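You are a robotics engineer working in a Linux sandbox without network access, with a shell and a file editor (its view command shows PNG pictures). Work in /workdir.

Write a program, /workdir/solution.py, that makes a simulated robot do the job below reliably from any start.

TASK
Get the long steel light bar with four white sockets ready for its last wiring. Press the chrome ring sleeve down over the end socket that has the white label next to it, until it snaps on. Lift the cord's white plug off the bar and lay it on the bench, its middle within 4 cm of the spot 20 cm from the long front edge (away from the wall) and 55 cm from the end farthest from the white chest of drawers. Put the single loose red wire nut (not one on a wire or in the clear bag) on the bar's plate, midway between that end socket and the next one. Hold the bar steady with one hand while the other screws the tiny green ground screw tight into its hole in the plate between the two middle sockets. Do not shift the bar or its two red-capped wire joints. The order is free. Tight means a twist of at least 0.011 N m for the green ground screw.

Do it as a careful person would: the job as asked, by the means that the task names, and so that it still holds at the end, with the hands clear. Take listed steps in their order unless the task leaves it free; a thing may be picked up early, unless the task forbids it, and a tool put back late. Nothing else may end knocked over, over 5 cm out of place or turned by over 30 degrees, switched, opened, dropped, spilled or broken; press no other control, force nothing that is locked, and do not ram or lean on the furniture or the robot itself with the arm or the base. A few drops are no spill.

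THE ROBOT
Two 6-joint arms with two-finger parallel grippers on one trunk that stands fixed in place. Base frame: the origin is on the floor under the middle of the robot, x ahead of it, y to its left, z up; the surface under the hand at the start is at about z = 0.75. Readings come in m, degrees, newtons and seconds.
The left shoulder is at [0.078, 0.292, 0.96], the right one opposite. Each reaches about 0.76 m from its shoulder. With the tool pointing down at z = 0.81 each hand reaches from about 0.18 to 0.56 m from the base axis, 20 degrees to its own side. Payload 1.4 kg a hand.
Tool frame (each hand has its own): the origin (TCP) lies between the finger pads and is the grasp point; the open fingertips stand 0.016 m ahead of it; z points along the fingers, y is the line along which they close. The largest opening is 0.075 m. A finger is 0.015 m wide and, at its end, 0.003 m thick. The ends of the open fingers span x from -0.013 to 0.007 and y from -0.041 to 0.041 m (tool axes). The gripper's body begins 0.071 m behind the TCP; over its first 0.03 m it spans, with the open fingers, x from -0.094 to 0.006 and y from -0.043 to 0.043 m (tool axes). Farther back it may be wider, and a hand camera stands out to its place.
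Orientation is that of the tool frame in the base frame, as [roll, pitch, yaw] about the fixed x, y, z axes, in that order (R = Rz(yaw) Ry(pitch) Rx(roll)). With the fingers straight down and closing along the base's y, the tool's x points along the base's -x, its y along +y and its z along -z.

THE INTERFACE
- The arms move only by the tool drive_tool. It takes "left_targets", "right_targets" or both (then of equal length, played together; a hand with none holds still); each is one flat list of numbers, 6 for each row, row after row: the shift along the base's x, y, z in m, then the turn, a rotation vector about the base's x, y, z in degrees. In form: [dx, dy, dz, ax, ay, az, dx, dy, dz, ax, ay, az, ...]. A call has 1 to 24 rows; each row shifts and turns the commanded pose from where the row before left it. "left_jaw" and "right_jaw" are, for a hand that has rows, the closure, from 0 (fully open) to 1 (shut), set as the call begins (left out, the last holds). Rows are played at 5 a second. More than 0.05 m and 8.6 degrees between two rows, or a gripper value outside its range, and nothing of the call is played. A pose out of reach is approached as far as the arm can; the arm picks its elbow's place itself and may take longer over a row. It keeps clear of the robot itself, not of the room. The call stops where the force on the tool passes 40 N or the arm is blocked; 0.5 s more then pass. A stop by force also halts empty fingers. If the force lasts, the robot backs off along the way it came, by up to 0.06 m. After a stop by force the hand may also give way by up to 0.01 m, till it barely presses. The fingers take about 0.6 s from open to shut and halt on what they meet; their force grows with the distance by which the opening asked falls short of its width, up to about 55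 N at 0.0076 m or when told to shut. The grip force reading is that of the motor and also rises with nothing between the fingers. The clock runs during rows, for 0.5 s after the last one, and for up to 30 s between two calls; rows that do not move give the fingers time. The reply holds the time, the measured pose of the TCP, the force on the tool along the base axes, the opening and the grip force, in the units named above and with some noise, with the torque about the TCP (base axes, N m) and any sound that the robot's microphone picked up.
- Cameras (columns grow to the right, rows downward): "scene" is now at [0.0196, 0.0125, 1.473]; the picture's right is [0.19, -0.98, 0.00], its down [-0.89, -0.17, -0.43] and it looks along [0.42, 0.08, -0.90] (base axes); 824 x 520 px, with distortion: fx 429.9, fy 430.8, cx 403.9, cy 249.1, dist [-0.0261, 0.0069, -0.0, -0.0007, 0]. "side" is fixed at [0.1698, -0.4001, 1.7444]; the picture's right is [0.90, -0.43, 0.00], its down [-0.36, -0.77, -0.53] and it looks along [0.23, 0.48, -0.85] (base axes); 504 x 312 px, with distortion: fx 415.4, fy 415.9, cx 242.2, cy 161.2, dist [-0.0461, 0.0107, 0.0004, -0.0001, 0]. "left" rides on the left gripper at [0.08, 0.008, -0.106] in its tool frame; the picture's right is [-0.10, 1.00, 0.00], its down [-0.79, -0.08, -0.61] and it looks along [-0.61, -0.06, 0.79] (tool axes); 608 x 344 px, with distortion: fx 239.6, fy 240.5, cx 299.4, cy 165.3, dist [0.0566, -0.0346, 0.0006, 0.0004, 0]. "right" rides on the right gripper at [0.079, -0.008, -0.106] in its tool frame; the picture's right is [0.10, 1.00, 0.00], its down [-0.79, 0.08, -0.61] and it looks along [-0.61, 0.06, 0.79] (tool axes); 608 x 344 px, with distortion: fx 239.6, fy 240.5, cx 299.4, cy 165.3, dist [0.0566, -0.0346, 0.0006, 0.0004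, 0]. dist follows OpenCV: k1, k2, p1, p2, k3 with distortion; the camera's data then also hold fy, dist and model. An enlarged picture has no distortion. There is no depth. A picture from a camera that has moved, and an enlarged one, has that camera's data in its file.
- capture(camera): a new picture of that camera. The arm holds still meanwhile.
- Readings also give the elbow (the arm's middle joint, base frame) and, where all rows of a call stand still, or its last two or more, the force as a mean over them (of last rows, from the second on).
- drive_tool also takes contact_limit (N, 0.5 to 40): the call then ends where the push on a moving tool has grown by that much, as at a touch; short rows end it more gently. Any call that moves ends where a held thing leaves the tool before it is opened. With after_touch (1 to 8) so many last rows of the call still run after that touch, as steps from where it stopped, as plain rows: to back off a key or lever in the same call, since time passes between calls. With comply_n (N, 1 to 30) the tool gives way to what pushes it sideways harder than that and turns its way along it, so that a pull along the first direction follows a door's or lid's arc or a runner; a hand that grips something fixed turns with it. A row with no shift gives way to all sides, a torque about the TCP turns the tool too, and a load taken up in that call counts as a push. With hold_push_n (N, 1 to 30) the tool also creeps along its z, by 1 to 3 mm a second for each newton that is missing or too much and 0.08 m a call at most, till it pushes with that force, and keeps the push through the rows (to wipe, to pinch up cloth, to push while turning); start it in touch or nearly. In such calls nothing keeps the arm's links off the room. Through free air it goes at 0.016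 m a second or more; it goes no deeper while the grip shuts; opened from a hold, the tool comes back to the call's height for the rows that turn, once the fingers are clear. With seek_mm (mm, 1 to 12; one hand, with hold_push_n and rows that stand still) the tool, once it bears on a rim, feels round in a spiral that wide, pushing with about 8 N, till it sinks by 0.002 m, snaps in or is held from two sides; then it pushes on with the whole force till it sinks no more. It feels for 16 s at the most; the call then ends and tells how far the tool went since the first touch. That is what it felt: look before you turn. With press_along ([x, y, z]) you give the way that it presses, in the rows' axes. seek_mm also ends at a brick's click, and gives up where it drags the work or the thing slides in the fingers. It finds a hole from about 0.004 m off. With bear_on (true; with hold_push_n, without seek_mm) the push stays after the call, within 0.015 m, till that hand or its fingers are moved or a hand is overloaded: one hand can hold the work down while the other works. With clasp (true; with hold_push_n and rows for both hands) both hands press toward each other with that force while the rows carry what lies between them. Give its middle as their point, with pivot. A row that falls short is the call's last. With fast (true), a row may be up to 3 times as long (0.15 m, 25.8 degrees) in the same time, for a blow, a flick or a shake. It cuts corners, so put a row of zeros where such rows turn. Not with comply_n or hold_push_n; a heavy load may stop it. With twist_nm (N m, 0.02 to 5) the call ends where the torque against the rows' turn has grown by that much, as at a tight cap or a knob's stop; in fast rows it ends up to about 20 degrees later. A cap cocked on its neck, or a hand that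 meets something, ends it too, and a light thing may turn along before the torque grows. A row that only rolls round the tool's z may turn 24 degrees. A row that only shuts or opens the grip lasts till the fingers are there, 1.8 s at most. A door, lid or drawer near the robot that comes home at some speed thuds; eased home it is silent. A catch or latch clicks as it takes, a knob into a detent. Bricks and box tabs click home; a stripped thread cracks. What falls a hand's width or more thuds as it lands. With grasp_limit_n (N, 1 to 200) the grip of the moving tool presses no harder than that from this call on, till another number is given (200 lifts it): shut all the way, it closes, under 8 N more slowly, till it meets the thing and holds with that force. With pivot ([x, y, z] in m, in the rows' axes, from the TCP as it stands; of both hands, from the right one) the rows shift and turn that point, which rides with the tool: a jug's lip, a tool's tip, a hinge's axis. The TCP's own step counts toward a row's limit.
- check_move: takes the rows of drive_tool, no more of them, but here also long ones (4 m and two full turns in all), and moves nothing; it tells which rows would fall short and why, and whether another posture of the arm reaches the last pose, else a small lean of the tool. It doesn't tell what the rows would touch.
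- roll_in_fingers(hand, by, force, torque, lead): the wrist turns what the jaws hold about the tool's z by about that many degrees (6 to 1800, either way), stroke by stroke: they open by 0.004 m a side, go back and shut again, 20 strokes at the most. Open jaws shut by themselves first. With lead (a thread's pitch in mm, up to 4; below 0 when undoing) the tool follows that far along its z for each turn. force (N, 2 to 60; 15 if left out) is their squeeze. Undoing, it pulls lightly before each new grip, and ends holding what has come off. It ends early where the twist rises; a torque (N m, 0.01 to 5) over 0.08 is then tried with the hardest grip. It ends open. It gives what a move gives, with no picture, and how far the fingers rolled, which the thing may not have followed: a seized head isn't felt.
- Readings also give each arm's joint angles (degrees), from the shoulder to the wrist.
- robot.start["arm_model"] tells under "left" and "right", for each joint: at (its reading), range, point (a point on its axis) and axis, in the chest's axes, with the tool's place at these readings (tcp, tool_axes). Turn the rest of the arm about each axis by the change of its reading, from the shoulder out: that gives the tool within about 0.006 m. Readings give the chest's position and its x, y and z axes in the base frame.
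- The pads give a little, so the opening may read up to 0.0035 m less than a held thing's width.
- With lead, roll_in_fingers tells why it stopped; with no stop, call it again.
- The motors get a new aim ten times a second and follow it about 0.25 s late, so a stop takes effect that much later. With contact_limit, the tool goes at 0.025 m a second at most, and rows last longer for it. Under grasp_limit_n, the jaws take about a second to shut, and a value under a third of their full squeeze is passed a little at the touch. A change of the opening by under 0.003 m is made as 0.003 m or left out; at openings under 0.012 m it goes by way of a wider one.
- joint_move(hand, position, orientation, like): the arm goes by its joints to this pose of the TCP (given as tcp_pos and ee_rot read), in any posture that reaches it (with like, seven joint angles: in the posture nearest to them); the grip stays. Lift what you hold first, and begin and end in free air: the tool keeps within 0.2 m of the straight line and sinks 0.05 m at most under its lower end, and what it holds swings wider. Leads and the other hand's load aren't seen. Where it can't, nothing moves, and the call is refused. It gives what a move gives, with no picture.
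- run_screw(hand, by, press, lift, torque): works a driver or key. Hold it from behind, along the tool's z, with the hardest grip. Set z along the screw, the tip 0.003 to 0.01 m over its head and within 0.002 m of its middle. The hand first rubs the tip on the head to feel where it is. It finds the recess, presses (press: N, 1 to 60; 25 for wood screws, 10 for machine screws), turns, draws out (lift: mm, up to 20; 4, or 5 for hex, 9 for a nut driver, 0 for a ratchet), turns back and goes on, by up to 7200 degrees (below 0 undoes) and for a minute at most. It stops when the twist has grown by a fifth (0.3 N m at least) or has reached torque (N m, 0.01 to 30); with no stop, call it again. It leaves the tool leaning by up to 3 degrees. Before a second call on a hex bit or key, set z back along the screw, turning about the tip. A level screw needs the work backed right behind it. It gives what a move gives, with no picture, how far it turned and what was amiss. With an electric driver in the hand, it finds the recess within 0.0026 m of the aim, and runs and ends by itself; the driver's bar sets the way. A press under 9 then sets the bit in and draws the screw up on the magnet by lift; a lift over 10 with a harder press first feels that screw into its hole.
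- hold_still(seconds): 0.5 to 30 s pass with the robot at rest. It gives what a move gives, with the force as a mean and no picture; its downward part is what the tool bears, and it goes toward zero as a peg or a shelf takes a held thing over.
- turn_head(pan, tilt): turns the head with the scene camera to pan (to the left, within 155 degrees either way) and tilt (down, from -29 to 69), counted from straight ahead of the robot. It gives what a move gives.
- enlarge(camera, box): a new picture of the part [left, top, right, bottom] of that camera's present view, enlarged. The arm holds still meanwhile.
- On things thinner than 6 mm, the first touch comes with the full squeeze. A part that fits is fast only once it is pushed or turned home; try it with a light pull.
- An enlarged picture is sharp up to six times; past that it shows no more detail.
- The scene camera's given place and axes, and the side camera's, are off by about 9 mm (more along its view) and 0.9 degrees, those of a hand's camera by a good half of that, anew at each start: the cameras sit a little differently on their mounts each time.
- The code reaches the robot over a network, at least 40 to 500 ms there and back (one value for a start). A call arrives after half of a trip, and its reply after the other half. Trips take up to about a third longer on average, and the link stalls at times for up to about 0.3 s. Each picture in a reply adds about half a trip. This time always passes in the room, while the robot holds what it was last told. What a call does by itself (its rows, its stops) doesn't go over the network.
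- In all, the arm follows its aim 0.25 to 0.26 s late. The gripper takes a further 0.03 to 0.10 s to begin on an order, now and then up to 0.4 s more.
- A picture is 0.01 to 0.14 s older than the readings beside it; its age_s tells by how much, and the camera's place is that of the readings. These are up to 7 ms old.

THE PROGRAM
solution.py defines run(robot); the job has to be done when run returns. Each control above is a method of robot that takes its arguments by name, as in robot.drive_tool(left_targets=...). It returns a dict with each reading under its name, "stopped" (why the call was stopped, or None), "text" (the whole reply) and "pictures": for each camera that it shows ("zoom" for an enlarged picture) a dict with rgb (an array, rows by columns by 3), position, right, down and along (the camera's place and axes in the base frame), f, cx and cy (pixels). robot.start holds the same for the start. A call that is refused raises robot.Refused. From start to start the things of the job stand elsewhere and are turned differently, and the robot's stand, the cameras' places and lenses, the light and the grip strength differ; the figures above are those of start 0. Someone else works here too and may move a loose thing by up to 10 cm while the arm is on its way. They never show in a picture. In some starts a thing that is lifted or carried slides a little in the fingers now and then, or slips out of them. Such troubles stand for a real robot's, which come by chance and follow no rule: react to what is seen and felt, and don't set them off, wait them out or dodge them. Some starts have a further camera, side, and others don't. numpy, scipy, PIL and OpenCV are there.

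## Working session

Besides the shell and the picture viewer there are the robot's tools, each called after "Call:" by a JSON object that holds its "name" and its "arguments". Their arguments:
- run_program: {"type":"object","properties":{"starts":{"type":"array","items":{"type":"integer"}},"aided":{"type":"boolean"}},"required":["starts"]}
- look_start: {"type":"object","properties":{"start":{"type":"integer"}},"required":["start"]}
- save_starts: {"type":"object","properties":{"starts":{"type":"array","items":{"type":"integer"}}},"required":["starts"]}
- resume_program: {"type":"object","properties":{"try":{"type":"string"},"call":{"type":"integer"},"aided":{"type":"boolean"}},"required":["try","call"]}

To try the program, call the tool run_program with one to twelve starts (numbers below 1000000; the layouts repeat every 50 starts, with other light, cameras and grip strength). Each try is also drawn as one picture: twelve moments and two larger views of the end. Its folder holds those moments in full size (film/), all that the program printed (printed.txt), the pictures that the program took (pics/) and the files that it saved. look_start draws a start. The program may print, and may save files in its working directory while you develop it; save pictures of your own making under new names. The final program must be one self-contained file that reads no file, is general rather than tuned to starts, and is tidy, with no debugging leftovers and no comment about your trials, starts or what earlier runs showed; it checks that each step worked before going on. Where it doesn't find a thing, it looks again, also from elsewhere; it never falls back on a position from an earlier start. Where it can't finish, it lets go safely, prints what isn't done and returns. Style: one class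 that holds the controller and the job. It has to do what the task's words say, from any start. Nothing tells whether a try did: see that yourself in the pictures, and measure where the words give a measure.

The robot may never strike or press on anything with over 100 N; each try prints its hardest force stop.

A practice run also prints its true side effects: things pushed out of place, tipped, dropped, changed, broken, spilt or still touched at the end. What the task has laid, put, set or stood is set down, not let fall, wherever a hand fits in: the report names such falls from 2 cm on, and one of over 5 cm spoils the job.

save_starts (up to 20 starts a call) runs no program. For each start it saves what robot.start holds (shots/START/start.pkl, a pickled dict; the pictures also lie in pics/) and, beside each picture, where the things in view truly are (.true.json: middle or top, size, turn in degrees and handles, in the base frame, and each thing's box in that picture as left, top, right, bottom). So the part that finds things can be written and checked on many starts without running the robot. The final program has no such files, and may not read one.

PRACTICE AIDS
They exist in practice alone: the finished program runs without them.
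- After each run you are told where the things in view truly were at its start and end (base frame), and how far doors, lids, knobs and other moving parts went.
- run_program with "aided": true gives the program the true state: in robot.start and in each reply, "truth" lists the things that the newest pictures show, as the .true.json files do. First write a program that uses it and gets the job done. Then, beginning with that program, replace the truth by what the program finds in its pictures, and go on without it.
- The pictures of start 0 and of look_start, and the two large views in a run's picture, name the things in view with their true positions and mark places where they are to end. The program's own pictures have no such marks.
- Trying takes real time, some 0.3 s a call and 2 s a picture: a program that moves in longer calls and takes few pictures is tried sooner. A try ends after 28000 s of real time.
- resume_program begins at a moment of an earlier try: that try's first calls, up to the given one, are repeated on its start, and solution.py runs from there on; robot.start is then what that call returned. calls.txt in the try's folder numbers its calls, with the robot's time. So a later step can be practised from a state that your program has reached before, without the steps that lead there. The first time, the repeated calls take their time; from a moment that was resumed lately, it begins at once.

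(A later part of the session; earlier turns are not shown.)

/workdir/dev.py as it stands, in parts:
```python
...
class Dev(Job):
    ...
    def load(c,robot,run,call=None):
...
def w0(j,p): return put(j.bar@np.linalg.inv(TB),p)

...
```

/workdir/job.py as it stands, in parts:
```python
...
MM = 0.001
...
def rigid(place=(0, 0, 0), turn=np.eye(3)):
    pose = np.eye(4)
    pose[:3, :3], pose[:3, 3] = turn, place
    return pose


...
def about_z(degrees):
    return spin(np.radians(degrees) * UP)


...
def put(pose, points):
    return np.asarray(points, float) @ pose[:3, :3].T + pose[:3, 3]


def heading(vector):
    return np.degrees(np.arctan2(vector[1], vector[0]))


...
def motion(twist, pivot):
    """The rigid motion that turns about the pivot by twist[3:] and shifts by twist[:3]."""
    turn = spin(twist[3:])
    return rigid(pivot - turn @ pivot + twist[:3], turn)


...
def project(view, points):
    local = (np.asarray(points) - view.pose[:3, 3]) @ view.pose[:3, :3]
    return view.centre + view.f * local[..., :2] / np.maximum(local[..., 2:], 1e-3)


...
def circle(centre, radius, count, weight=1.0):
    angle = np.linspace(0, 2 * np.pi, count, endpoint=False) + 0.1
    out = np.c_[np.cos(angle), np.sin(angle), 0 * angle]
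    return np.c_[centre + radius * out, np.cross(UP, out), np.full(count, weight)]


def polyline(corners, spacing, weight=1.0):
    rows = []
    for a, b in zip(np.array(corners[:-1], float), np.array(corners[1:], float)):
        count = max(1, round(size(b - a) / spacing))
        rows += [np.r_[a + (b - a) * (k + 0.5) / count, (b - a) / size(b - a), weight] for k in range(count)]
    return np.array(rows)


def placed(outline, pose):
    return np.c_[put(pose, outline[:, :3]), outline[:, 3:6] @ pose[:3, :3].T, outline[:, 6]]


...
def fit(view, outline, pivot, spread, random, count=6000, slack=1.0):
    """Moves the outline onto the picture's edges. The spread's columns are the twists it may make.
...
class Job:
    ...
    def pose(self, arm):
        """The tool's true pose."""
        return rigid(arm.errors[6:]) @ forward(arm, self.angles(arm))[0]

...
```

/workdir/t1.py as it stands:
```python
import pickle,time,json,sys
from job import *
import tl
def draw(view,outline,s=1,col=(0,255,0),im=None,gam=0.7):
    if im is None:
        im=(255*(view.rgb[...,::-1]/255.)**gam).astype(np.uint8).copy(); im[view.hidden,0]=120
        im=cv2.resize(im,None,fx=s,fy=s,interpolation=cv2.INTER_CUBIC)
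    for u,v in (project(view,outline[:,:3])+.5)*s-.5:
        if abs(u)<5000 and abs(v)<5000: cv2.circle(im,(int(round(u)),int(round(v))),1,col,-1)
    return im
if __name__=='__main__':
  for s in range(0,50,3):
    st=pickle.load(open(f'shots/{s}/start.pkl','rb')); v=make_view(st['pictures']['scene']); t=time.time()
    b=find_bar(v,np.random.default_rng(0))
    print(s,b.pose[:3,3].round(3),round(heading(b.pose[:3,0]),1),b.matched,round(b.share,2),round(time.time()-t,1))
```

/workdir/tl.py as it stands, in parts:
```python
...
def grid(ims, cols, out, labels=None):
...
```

Call:
{"name": "run_program", "arguments": {"starts": [2,4,6,1,3,5], "aided": true}}

```text
start 2: the program ran to its end; ended at 23 s after 16 calls; force stops 0; side effects: none; picture: runs/036_start2/film.png
truly, at the start (base frame, m): fourth lampholder middle [0.529, -0.197, 0.767], turned to 0.0 degrees (shut -2.0, open 2.0); extension cord plug middle [0.506, -0.088, 0.76], turned -121.0 degrees; bench top top [0.46, -0.16, 0.75], turned -90.0 degrees; spare wire nut middle [0.344, -0.197, 0.762], turned 1.0 degrees; light bar last gap top [0.514, -0.126, 0.752], turned -84.0 degrees; vanity light bar middle [0.507, 0.019, 0.76], turned -84.0 degrees; wire nut middle [0.428, 0.018, 0.757], turned -127.0 degrees; wire nut middle [0.418, -0.006, 0.757], turned -152.0 degrees; black wire splice middle [0.437, 0.012, 0.757], turned -127.0 degrees; split cord end middle [0.438, -0.112, 0.752], turned -90.0 degrees; extension cord middle [0.442, -0.112, 0.754]; white wire splice middle [0.423, -0.015, 0.757], turned -152.0 degrees; second lampholder middle [0.499, 0.092, 0.767], turned to 0.0 degrees (shut -2.0, open 2.0); neutral cord tail middle [0.431, -0.065, 0.753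]; live cord tail middle [0.447, -0.049, 0.753]; white lead middle [0.494, -0.034, 0.78]
truly, at the end (base frame, m): fourth lampholder middle [0.529, -0.197, 0.767], turned to 0.0 degrees (shut -2.0, open 2.0); extension cord plug middle [0.506, -0.088, 0.76], turned -121.0 degrees; bench top top [0.46, -0.16, 0.75], turned -90.0 degrees; spare wire nut middle [0.344, -0.197, 0.762], turned 1.0 degrees; light bar last gap top [0.514, -0.126, 0.752], turned -84.0 degrees; vanity light bar middle [0.507, 0.019, 0.76], turned -84.0 degrees; globe bulb middle [0.473, 0.401, 0.791], turned -92.0 degrees; blister pack lid middle [0.509, 0.371, 0.812], turned -2.0 degrees; globe bulb middle [0.509, 0.341, 0.791], turned 88.0 degrees; bulb blister pack middle [0.509, 0.371, 0.771], turned -2.0 degrees; first lampholder middle [0.484, 0.236, 0.767], turned to 0.0 degrees (shut -2.0, open 2.0); outlet tester middle [0.578, -0.491, 0.763], turned -107.0 degrees; plug-in lampholder middle [0.49, -0.695, 0.803], turned -90.0 degrees; chrome socket sleeve middle [0.57, -0.3, 0.761], turned -90.0 degrees; battery cap middle [0.574, -0.577, 0.759], turned 99.0 degrees; reset button middle [0.48, -0.734, 0.792], slid to -0.0 (shut 0.0, open 0.003)
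truly, parts that move: fourth lampholder turns from -2 (shut) to 2 (open) degrees: 0 at the start, 0 to 0 on the way, 0 at the end; second lampholder turns from -2 (shut) to 2 (open) degrees: 0 at the start, 0 to 0 on the way, 0 at the end; first lampholder turns from -2 (shut) to 2 (open) degrees: 0 at the start, 0 to 0 on the way, 0 at the end; reset button slides from 0 (shut) to 3 (open) mm: -0 at the start, -0 to -0 on the way, -0 at the end

start 4: the program ran to its end; ended at 32 s after 16 calls; force stops 0; side effects: none; picture: runs/036_start4/film.png
truly, at the start (base frame, m): fourth lampholder middle [0.579, -0.147, 0.767], turned to 0.0 degrees (shut -2.0, open 2.0); extension cord plug middle [0.556, -0.038, 0.76], turned -121.0 degrees; bench top top [0.51, -0.11, 0.75], turned -90.0 degrees; spare wire nut middle [0.403, -0.124, 0.762], turned 21.0 degrees; light bar last gap top [0.564, -0.076, 0.752], turned -84.0 degrees; vanity light bar middle [0.557, 0.069, 0.76], turned -84.0 degrees; wire nut middle [0.478, 0.068, 0.757], turned -127.0 degrees; wire nut middle [0.468, 0.044, 0.757], turned -152.0 degrees; black wire splice middle [0.487, 0.062, 0.757], turned -127.0 degrees; white wire splice middle [0.473, 0.035, 0.757], turned -152.0 degrees; second lampholder middle [0.549, 0.142, 0.767], turned to 0.0 degrees (shut -2.0, open 2.0); live cord tail middle [0.497, 0.001, 0.753]; white lead middle [0.544, 0.016, 0.78]; neutral cord tail middle [0.481, -0.015, 0.753]; split cord end middle [0.488, -0.062, 0.752], turned -90.0 degrees; extension cord middle [0.492, -0.062, 0.754]
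truly, at the end (base frame, m): fourth lampholder middle [0.579, -0.147, 0.767], turned to 0.0 degrees (shut -2.0, open 2.0); extension cord plug middle [0.556, -0.038, 0.76], turned -121.0 degrees; bench top top [0.51, -0.11, 0.75], turned -90.0 degrees; spare wire nut middle [0.403, -0.124, 0.762], turned 21.0 degrees; light bar last gap top [0.564, -0.076, 0.752], turned -84.0 degrees; vanity light bar middle [0.557, 0.069, 0.76], turned -84.0 degrees; globe bulb middle [0.523, 0.451, 0.791], turned -92.0 degrees; blister pack lid middle [0.559, 0.421, 0.812], turned -2.0 degrees; globe bulb middle [0.559, 0.391, 0.791], turned 88.0 degrees; bulb blister pack middle [0.559, 0.421, 0.771], turned -2.0 degrees; first lampholder middle [0.535, 0.286, 0.767], turned to 0.0 degrees (shut -2.0, open 2.0); plug-in lampholder middle [0.54, -0.645, 0.803], turned -90.0 degrees; outlet tester middle [0.628, -0.441, 0.763], turned -107.0 degrees; test button middle [0.55, -0.684, 0.792], slid to -0.0 (shut 0.0, open 0.003); battery cap middle [0.624, -0.527, 0.759], turned 99.0 degrees; chrome socket sleeve middle [0.62, -0.25, 0.761], turned -90.0 degrees
truly, parts that move: fourth lampholder turns from -2 (shut) to 2 (open) degrees: 0 at the start, 0 to 0 on the way, 0 at the end; second lampholder turns from -2 (shut) to 2 (open) degrees: 0 at the start, 0 to 0 on the way, 0 at the end; first lampholder turns from -2 (shut) to 2 (open) degrees: 0 at the start, 0 to 0 on the way, 0 at the end; test button slides from 0 (shut) to 3 (open) mm: -0 at the start, -0 to -0 on the way, -0 at the end

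start 6: the program ran to its end; ended at 30 s after 16 calls; force stops 0; side effects: none; picture: runs/036_start6/film.png
truly, at the start (base frame, m): fourth lampholder middle [0.579, -0.097, 0.767], turned to 0.0 degrees (shut -2.0, open 2.0); extension cord plug middle [0.556, 0.012, 0.76], turned -121.0 degrees; bench top top [0.51, -0.06, 0.75], turned -90.0 degrees; spare wire nut middle [0.375, -0.027, 0.762], turned 57.0 degrees; light bar last gap top [0.564, -0.026, 0.752], turned -84.0 degrees; vanity light bar middle [0.557, 0.119, 0.76], turned -84.0 degrees; wire nut middle [0.478, 0.118, 0.757], turned -127.0 degrees; wire nut middle [0.468, 0.094, 0.757], turned -152.0 degrees; black wire splice middle [0.487, 0.112, 0.757], turned -127.0 degrees; white wire splice middle [0.473, 0.085, 0.757], turned -152.0 degrees; second lampholder middle [0.549, 0.192, 0.767], turned to 0.0 degrees (shut -2.0, open 2.0); neutral cord tail middle [0.481, 0.035, 0.753]; live cord tail middle [0.497, 0.051, 0.753]; white lead middle [0.544, 0.066, 0.78]; split cord end middle [0.488, -0.012, 0.752], turned -90.0 degrees; black lead middle [0.551, 0.062, 0.784]
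truly, at the end (base frame, m): fourth lampholder middle [0.579, -0.097, 0.767], turned to 0.0 degrees (shut -2.0, open 2.0); extension cord plug middle [0.556, 0.012, 0.76], turned -121.0 degrees; bench top top [0.51, -0.06, 0.75], turned -90.0 degrees; spare wire nut middle [0.375, -0.027, 0.762], turned 57.0 degrees; light bar last gap top [0.564, -0.026, 0.752], turned -84.0 degrees; vanity light bar middle [0.557, 0.119, 0.76], turned -84.0 degrees; globe bulb middle [0.523, 0.501, 0.791], turned -92.0 degrees; globe bulb middle [0.559, 0.441, 0.791], turned 88.0 degrees; blister pack lid middle [0.559, 0.471, 0.812], turned -2.0 degrees; bulb blister pack middle [0.559, 0.471, 0.771], turned -2.0 degrees; first lampholder middle [0.535, 0.336, 0.767], turned to 0.0 degrees (shut -2.0, open 2.0); plug-in lampholder middle [0.54, -0.595, 0.803], turned -90.0 degrees; reset button middle [0.53, -0.634, 0.792], slid to -0.0 (shut 0.0, open 0.003); test button middle [0.55, -0.634, 0.792], slid to -0.0 (shut 0.0, open 0.003); battery cap middle [0.624, -0.477, 0.759], turned 99.0 degrees; power block switch middle [0.54, -0.692, 0.794], turned to -12.0 degrees (shut -12.0, open 12.0)
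truly, parts that move: fourth lampholder turns from -2 (shut) to 2 (open) degrees: 0 at the start, 0 to 0 on the way, 0 at the end; second lampholder turns from -2 (shut) to 2 (open) degrees: 0 at the start, 0 to 0 on the way, 0 at the end; first lampholder turns from -2 (shut) to 2 (open) degrees: 0 at the start, 0 to 0 on the way, 0 at the end; power block switch turns from -12 (shut) to 12 (open) degrees: -12 at the start, -12 to -12 on the way, -12 at the end; reset button slides from 0 (shut) to 3 (open) mm: -0 at the start, -0 to -0 on the way, -0 at the end; test button slides from 0 (shut) to 3 (open) mm: -0 at the start, -0 to -0 on the way, -0 at the end

start 1: the program ran to its end; ended at 33 s after 16 calls; force stops 0; side effects: none; picture: runs/036_start1/film.png
truly, at the start (base frame, m): fourth lampholder middle [0.529, -0.147, 0.767], turned to 0.0 degrees (shut -2.0, open 2.0); extension cord plug middle [0.506, -0.038, 0.76], turned -121.0 degrees; bench top top [0.46, -0.11, 0.75], turned -90.0 degrees; spare wire nut middle [0.376, -0.118, 0.762], turned 141.0 degrees; light bar last gap top [0.514, -0.076, 0.752], turned -84.0 degrees; vanity light bar middle [0.507, 0.069, 0.76], turned -84.0 degrees; wire nut middle [0.428, 0.068, 0.757], turned -127.0 degrees; wire nut middle [0.418, 0.044, 0.757], turned -152.0 degrees; second lampholder middle [0.499, 0.142, 0.767], turned to 0.0 degrees (shut -2.0, open 2.0); neutral cord tail middle [0.431, -0.015, 0.753]; white lead middle [0.494, 0.016, 0.78]; live cord tail middle [0.447, 0.001, 0.753]; black lead middle [0.501, 0.012, 0.784]; first lampholder middle [0.485, 0.286, 0.767], turned to 0.0 degrees (shut -2.0, open 2.0); split cord end middle [0.438, -0.062, 0.752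], turned -90.0 degrees; extension cord middle [0.442, -0.062, 0.754]
truly, at the end (base frame, m): fourth lampholder middle [0.529, -0.147, 0.767], turned to 0.0 degrees (shut -2.0, open 2.0); extension cord plug middle [0.506, -0.038, 0.76], turned -121.0 degrees; bench top top [0.46, -0.11, 0.75], turned -90.0 degrees; spare wire nut middle [0.376, -0.118, 0.762], turned 141.0 degrees; light bar last gap top [0.514, -0.076, 0.752], turned -84.0 degrees; vanity light bar middle [0.507, 0.069, 0.76], turned -84.0 degrees; globe bulb middle [0.473, 0.451, 0.791], turned -92.0 degrees; blister pack lid middle [0.509, 0.421, 0.812], turned -2.0 degrees; globe bulb middle [0.509, 0.391, 0.791], turned 88.0 degrees; bulb blister pack middle [0.509, 0.421, 0.771], turned -2.0 degrees; first lampholder middle [0.485, 0.286, 0.767], turned to 0.0 degrees (shut -2.0, open 2.0); plug-in lampholder middle [0.49, -0.645, 0.803], turned -90.0 degrees; outlet tester middle [0.578, -0.441, 0.763], turned -107.0 degrees; battery cap middle [0.574, -0.527, 0.759], turned 99.0 degrees; voltage pen middle [0.585, -0.6, 0.759], turned 99.0 degrees; chrome socket sleeve middle [0.57, -0.25, 0.761], turned -90.0 degrees
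truly, parts that move: fourth lampholder turns from -2 (shut) to 2 (open) degrees: 0 at the start, 0 to 0 on the way, 0 at the end; second lampholder turns from -2 (shut) to 2 (open) degrees: 0 at the start, 0 to 0 on the way, 0 at the end; first lampholder turns from -2 (shut) to 2 (open) degrees: 0 at the start, 0 to 0 on the way, 0 at the end; reset button slides from 0 (shut) to 3 (open) mm: -0 at the start, -0 to -0 on the way, -0 at the end

start 3: the program ran to its end; ended at 29 s after 16 calls; force stops 0; side effects: none; picture: runs/036_start3/film.png
truly, at the start (base frame, m): fourth lampholder middle [0.529, -0.147, 0.767], turned to 0.0 degrees (shut -2.0, open 2.0); extension cord plug middle [0.506, -0.038, 0.76], turned -121.0 degrees; bench top top [0.46, -0.11, 0.75], turned -90.0 degrees; spare wire nut middle [0.358, -0.112, 0.762], turned 26.0 degrees; light bar last gap top [0.514, -0.076, 0.752], turned -84.0 degrees; vanity light bar middle [0.507, 0.069, 0.76], turned -84.0 degrees; wire nut middle [0.418, 0.044, 0.757], turned -152.0 degrees; wire nut middle [0.428, 0.068, 0.757], turned -127.0 degrees; neutral cord tail middle [0.431, -0.015, 0.753]; live cord tail middle [0.447, 0.001, 0.753]; white lead middle [0.494, 0.016, 0.78]; black lead middle [0.501, 0.012, 0.784]; plug-in lampholder middle [0.49, -0.645, 0.803], turned -90.0 degrees; second lampholder middle [0.499, 0.142, 0.767], turned to 0.0 degrees (shut -2.0, open 2.0); split cord end middle [0.438, -0.062, 0.752], turned -90.0 degrees; extension cord middle [0.442, -0.062, 0.754]
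truly, at the end (base frame, m): fourth lampholder middle [0.529, -0.147, 0.767], turned to 0.0 degrees (shut -2.0, open 2.0); extension cord plug middle [0.506, -0.038, 0.76], turned -121.0 degrees; bench top top [0.46, -0.11, 0.75], turned -90.0 degrees; spare wire nut middle [0.358, -0.112, 0.762], turned 26.0 degrees; light bar last gap top [0.514, -0.076, 0.752], turned -84.0 degrees; vanity light bar middle [0.507, 0.069, 0.76], turned -84.0 degrees; globe bulb middle [0.473, 0.451, 0.791], turned -92.0 degrees; blister pack lid middle [0.509, 0.421, 0.812], turned -2.0 degrees; globe bulb middle [0.509, 0.391, 0.791], turned 88.0 degrees; bulb blister pack middle [0.509, 0.421, 0.771], turned -2.0 degrees; first lampholder middle [0.485, 0.286, 0.767], turned to 0.0 degrees (shut -2.0, open 2.0); plug-in lampholder middle [0.49, -0.645, 0.803], turned -90.0 degrees; outlet tester middle [0.578, -0.441, 0.763], turned -107.0 degrees; battery cap middle [0.574, -0.527, 0.759], turned 99.0 degrees; voltage pen middle [0.585, -0.6, 0.759], turned 99.0 degrees; voltage pen button middle [0.587, -0.614, 0.77], slid to -0.0 (shut 0.0, open 0.002)
truly, parts that move: fourth lampholder turns from -2 (shut) to 2 (open) degrees: 0 at the start, 0 to 0 on the way, 0 at the end; second lampholder turns from -2 (shut) to 2 (open) degrees: 0 at the start, 0 to 0 on the way, 0 at the end; first lampholder turns from -2 (shut) to 2 (open) degrees: 0 at the start, 0 to 0 on the way, 0 at the end; reset button slides from 0 (shut) to 3 (open) mm: -0 at the start, -0 to -0 on the way, -0 at the end; desk lamp arm turns from 0 (shut) to 40 (open) degrees: -0 at the start, -0 to -0 on the way, -0 at the end; desk lamp swivel turns from -60 (shut) to 60 (open) degrees: 0 at the start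, 0 to 0 on the way, 0 at the end; voltage pen button slides from 0 (shut) to 2 (open) mm: -0 at the start, -0 to -0 on the way, -0 at the end

start 5: the program ran to its end; ended at 27 s after 16 calls; force stops 0; side effects: none; picture: runs/036_start5/film.png
truly, at the start (base frame, m): fourth lampholder middle [0.529, -0.147, 0.767], turned to 0.0 degrees (shut -2.0, open 2.0); extension cord plug middle [0.506, -0.038, 0.76], turned -121.0 degrees; bench top top [0.46, -0.11, 0.75], turned -90.0 degrees; spare wire nut middle [0.296, -0.123, 0.762], turned 103.0 degrees; light bar last gap top [0.514, -0.076, 0.752], turned -84.0 degrees; vanity light bar middle [0.507, 0.069, 0.76], turned -84.0 degrees; wire nut middle [0.428, 0.068, 0.757], turned -127.0 degrees; wire nut middle [0.418, 0.044, 0.757], turned -152.0 degrees; white wire splice middle [0.423, 0.035, 0.757], turned -152.0 degrees; black wire splice middle [0.437, 0.062, 0.757], turned -127.0 degrees; split cord end middle [0.438, -0.062, 0.752], turned -90.0 degrees; extension cord middle [0.442, -0.062, 0.754]; neutral cord tail middle [0.431, -0.015, 0.753]; live cord tail middle [0.447, 0.001, 0.753]; white lead middle [0.494, 0.016, 0.78]; second lampholder middle [0.499, 0.142, 0.767], turned to 0.0 degrees (shut -2.0, open 2.0)
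truly, at the end (base frame, m): fourth lampholder middle [0.529, -0.147, 0.767], turned to 0.0 degrees (shut -2.0, open 2.0); extension cord plug middle [0.506, -0.038, 0.76], turned -121.0 degrees; bench top top [0.46, -0.11, 0.75], turned -90.0 degrees; spare wire nut middle [0.296, -0.123, 0.762], turned 103.0 degrees; light bar last gap top [0.514, -0.076, 0.752], turned -84.0 degrees; vanity light bar middle [0.507, 0.069, 0.76], turned -84.0 degrees; globe bulb middle [0.473, 0.451, 0.791], turned -92.0 degrees; blister pack lid middle [0.509, 0.421, 0.812], turned -2.0 degrees; globe bulb middle [0.509, 0.391, 0.791], turned 88.0 degrees; bulb blister pack middle [0.509, 0.421, 0.771], turned -2.0 degrees; first lampholder middle [0.485, 0.286, 0.767], turned to 0.0 degrees (shut -2.0, open 2.0); plug-in lampholder middle [0.49, -0.645, 0.803], turned -90.0 degrees; outlet tester middle [0.578, -0.441, 0.763], turned -107.0 degrees; battery cap middle [0.574, -0.527, 0.759], turned 99.0 degrees; voltage pen middle [0.585, -0.6, 0.759], turned 99.0 degrees; chrome socket sleeve middle [0.57, -0.25, 0.761], turned -90.0 degrees
truly, parts that move: fourth lampholder turns from -2 (shut) to 2 (open) degrees: 0 at the start, 0 to 0 on the way, 0 at the end; second lampholder turns from -2 (shut) to 2 (open) degrees: 0 at the start, 0 to 0 on the way, 0 at the end; first lampholder turns from -2 (shut) to 2 (open) degrees: 0 at the start, 0 to 0 on the way, 0 at the end
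```

```bash
cd /workdir; cat > t9.py <<'E'
import pickle,glob,tl,cv2
from job import *
D={int(f.split('start')[1].split('/')[0]):pickle.load(open(f,'rb')) for f in sorted(glob.glob('runs/036_*/data.pkl'))}
g=lambda v,gam=.6:(255*(v.rgb[...,::-1]/255.)**gam).astype(np.uint8).copy()
if __name__=='__main__':
    ims=[]
    for s,(dx,dy) in ((2,(0,-.05)),(6,(.05,.05))):
        for k in ((0,58),(0,69),(50,50),(80,60),(-60,55),'wide'):
            v=D[s][k]; im=g(v)
            P=np.array([(x+dx,y+dy,.75) for x,y in [(.115,y) for y in np.arange(-.96,.75,.1)]+[(x,.74) for x in np.arange(.115,.81,.1)]])
            for u,w in project(v,P):
                if abs(u)<3000 and abs(w)<3000: cv2.circle(im,(int(u),int(w)),3,(0,0,255),-1)
            ims.append(cv2.resize(im,None,fx=.68,fy=.68,interpolation=cv2.INTER_AREA))
    tl.grid(ims,3,'v/a.png')
E
python3 t9.py
```

```text
(no output)
```

View /workdir/v/a.png

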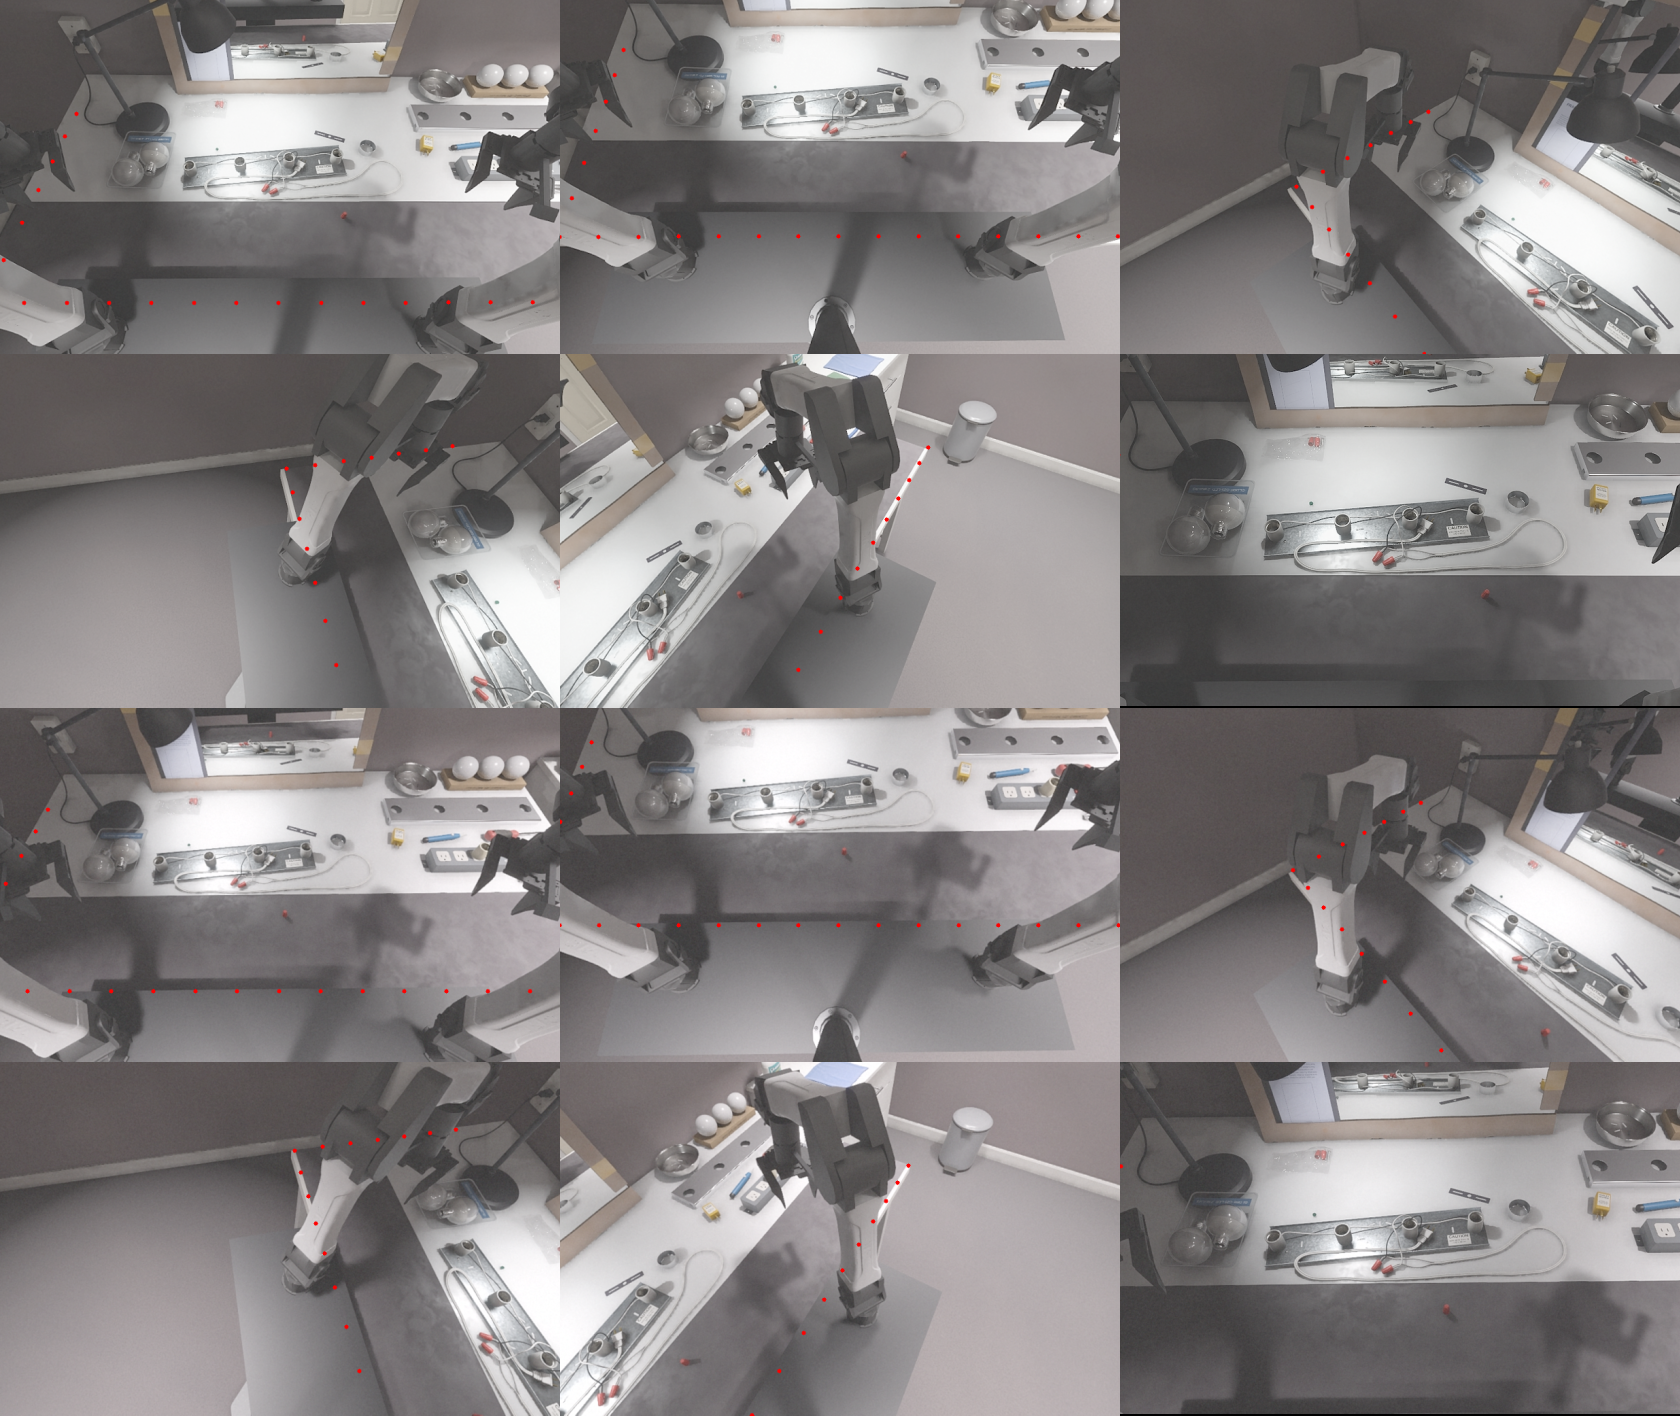

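```bash
cd /workdir; cat > t10.py <<'E'
from t9 import *
import json
ims=[]
SH={2:(0,-.05),4:(.05,0),6:(.05,.05)}
for s in D:
    v=D[s]['overview']; o=np.r_[SH.get(s,(0,0)),0]
    print(s,(D[s]['bar'][:3,3]-o-[.50675,.0695,.75]).round(4),round(heading(D[s]['bar'][:3,0]),1))
    ims.append(g(v,.8))
tl.grid(ims,2,'v/a.png')
E
python3 t10.py
```

```text
1 [-0.0001  0.0032  0.    ] -83.8
2 [-0.0161  0.0102  0.    ] -83.8
3 [-0.0019  0.0007  0.    ] -83.8
4 [ 0.0194 -0.0076  0.    ] -84.5
5 [-0.0091 -0.0027  0.    ] -83.7
6 [-0.0148  0.0016  0.    ] -83.5
```

View /workdir/v/a.png

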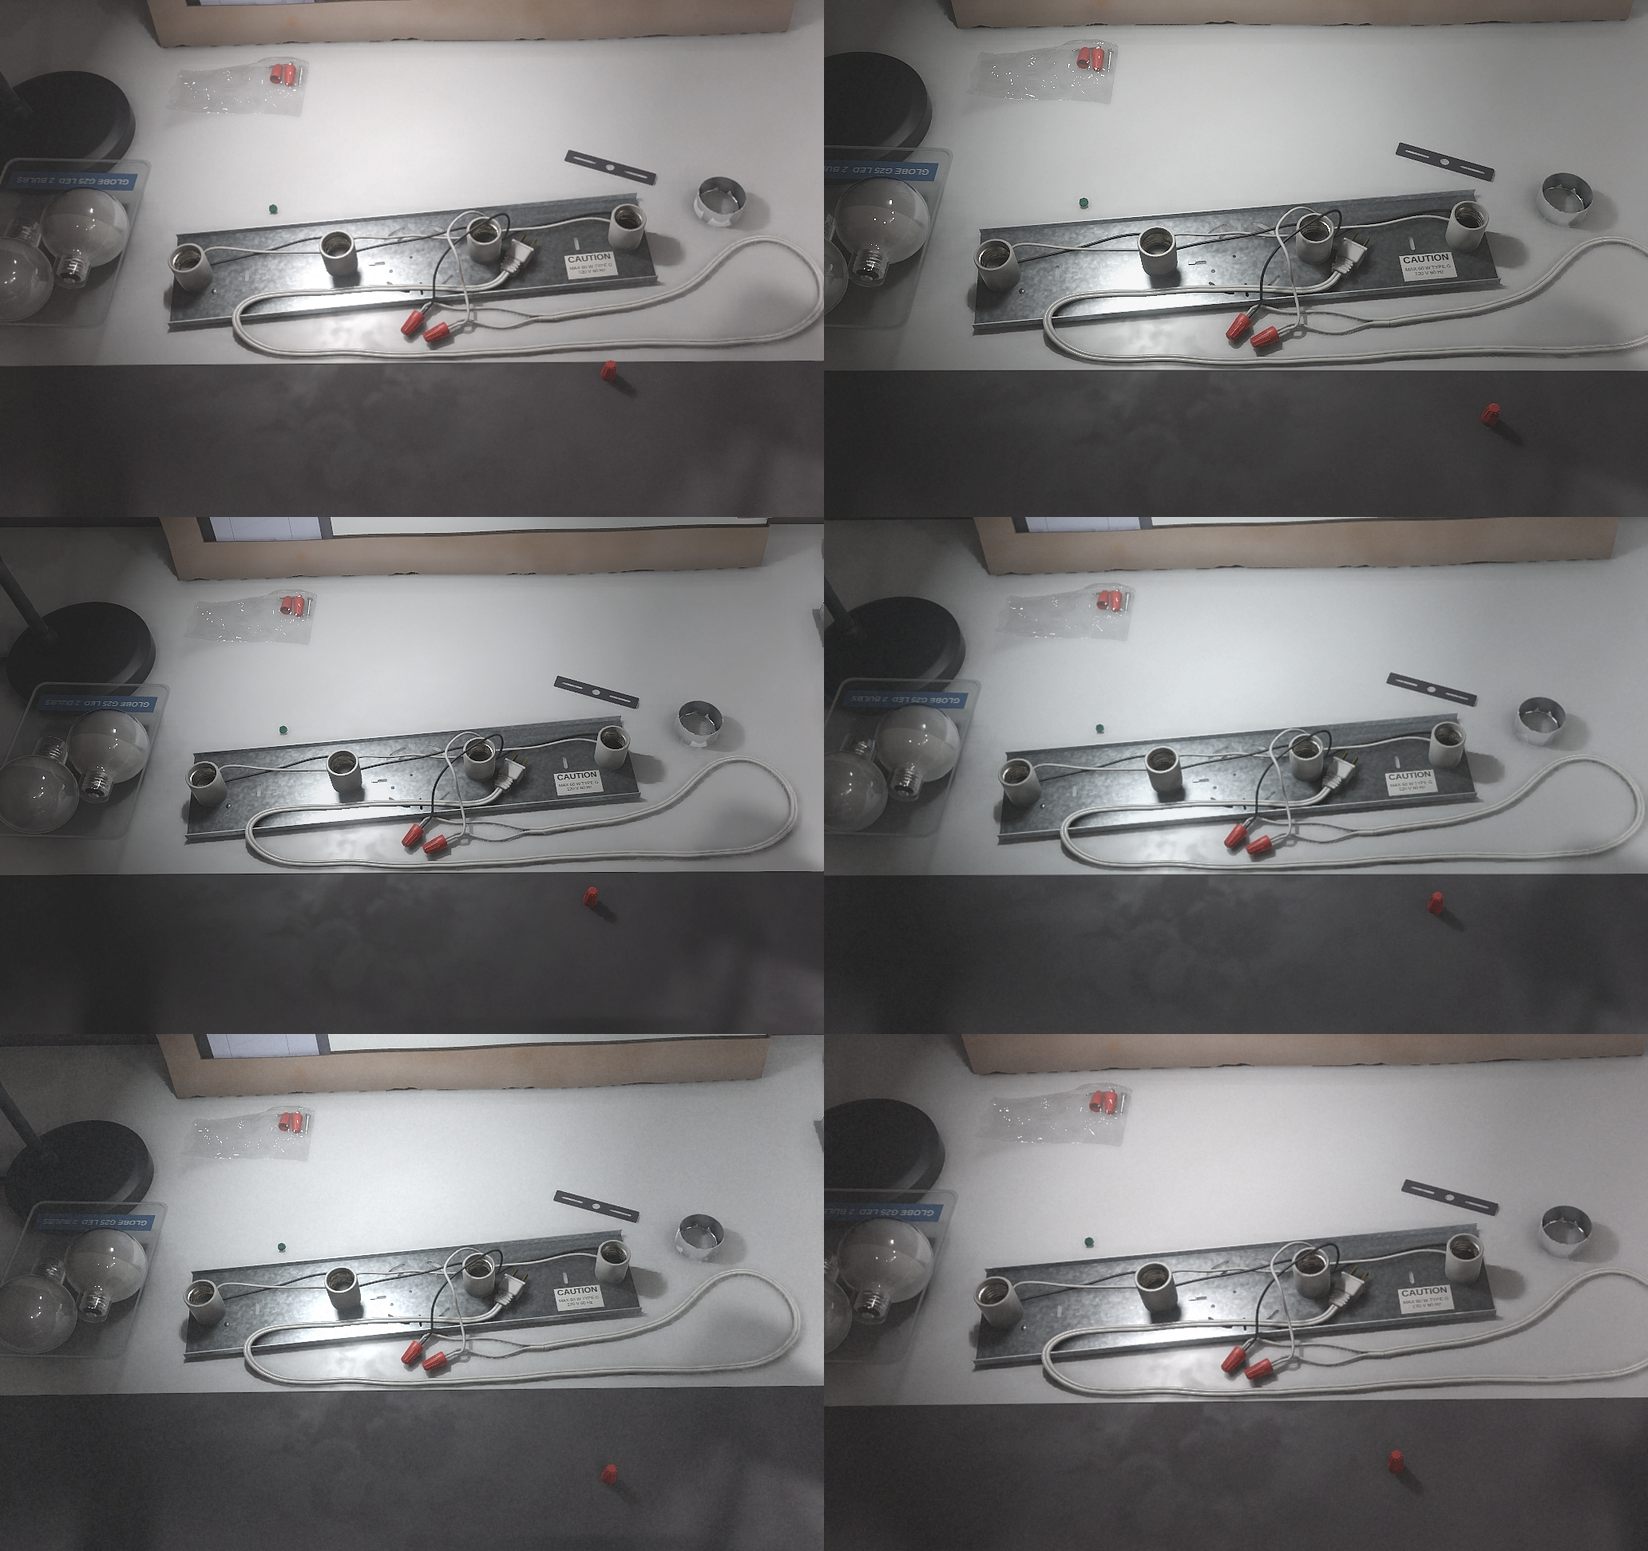

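```bash
cd /workdir; sed -n 316,360p job.py; cat > t11.py <<'E'
import pickle,glob,tl,cv2
from dev import *
def plug_outline(pose, view):
    """The edges of the plug as it lies flat; the pose is that of its middle, with x toward the prongs."""
    eye, lines = put(np.linalg.inv(pose), view.pose[:3, 3]) / MM, []
    for back, front, half, top in ((-8, 7, 9.6, 6.6), (7.3, 9, 11.3, 7.4), (-24.5, -9, 7.6, 5)):
        lines.append([(back, -half, top), (front, -half, top), (front, half, top), (back, half, top), (back, -half, top)])
        lines += [[(back, side * half, -top), (front, side * half, -top)] for side in (-1, 1) if side * eye[1] > half + 20]
    lines += [[(x, -7, 5), (x, 7, 5)] for x in (-19, -15.5, -12)]
    for y in (-6.35, 6.35):
        lines += [[(14, y, z), (25, y, z)] for z in (-3.2, 3.2)]
    return placed(np.vstack([polyline(np.array(line) * MM, 1.5 * MM) for line in lines]), pose)
if __name__=='__main__':
  j=Dev.load(Record(start={}),31,33); ims=[]
  fs=sorted(glob.glob('runs/031_start0/d*plug.pkl'))+['runs/035_start0/d027_plug.pkl']
  for f in fs:
    v=pickle.load(open(f,'rb'))
    P=rigid(w0(j,[.506,-.038,.7595]),about_z(-31)) if '031' in f else rigid(w0(j,[.483,.101,.7595]),about_z(-38))
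    r=job.fit(v,plug_outline(P,v),P[:3,3],np.diag([2*MM,2*MM,1*MM,.03,.03,.05]),j.random,6000,1.5); Q=r.motion@P
    print(r.matched,round(r.share,2),(r.twist[:3]*1000).round(1),np.degrees(r.twist[3:]).round(1))
    c=project(v,Q[:3,3]); im=draw(v,plug_outline(Q,v),s=2); x,y=(c*2).astype(int); im=cv2.copyMakeBorder(im,300,300,300,300,0)
    ims.append(im[y+300-250:y+300+250,x+300-270:x+300+270])
  tl.grid(ims,3,'v/a.png')
E
python3 t11.py
```

```text
def fit(view, outline, pivot, spread, random, count=6000, slack=1.0):
    """Moves the outline onto the picture's edges. The spread's columns are the twists it may make.

    Gives the motion, its information matrix, the count of points that match and their share of those in view.
    """
    slope = gradients(view)
    guess = search(view, slope, outline, pivot, spread, count, random) if count else np.zeros(spread.shape[1])
    information, matched, shown = np.zeros((6, 6)), 0, np.zeros(1)
    for reach in (3, 2, 1.5, 1.5):
        edges, normals, found, shown = nearest_edges(
            view, slope, placed(outline, motion(spread @ guess, pivot)), reach * slack)
        if found.sum() < 6:
            break
        for _ in range(3):
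            twists = spread @ guess + np.vstack([np.zeros(6), 1e-3 * np.eye(6)])
            gaps = ((moved_pixels(view, outline[found, :3], twists, pivot) - edges[found]) * normals[found]).sum(2)
            jacobian, gap = (gaps[1:] - gaps[0]).T / 1e-3, gaps[0]
            weight = outline[found, 6] / (1 + (gap / (0.5 * slack)) ** 2) / (0.7 * slack) ** 2
            information = jacobian.T @ (jacobian * weight[:, None])
            guess = guess - np.linalg.solve(spread.T @ information @ spread + np.eye(len(guess)),
                                            spread.T @ jacobian.T @ (weight * gap) + guess)
        matched = int((np.abs(gap) < 0.7 * slack).sum())
    return Record(twist=spread @ guess, motion=motion(spread @ guess, pivot), information=information,
                  matched=matched, share=matched / max(1, shown.sum()))


def level_grid(middle, reach, step, z):
    """Points on a level plane; rows run along y and columns along x."""
    x, y = np.meshgrid(*(np.arange(m - r, m + r, step) for m, r in zip(middle, reach)))
    return np.dstack([x, y, np.full_like(x, z)])


def ring_response(view, grid, radii):
    """How well level circles of these radii round each grid point follow the picture's edges."""
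    step = grid[0, 1, 0] - grid[0, 0, 0]
    pixels = project(view, grid)
    flat = Record(rgb=sample(view.rgb, pixels, cv2.INTER_CUBIC), hidden=~visible(view, pixels))
    directions = doubled(gradients(flat), 0.15)
    half = int(max(radii) / step) + 3
    offsets = np.dstack(np.meshgrid(*[np.arange(-half, half + 1.0)] * 2))
    band = sum(np.exp(-0.5 * (np.linalg.norm(offsets, axis=2) - radius / step) ** 2) for radius in radii)
    kernel = (doubled(offsets) * (band / band.sum())[..., None]).astype(np.float32)
    return sum(cv2.filter2D(directions[..., k], -1, kernel[..., k]) for k in range(2))

73 0.55 [-0.   0.9 -0.1] [-1.1 -0.9  0.7]
94 0.48 [-0.1  1.2  0.7] [ 0.3 -0.8  0.5]
86 0.44 [-0.7  0.7  1.2] [ 2.9 -3.1  2.3]
92 0.47 [-1.3  1.6  1.2] [-0.5  1.2 -1.7]
104 0.54 [-0.5  0.4  1.8] [1.6 3.9 0. ]
94 0.54 [1.  1.6 0.5] [-2.5 -1.6 -0.2]
```

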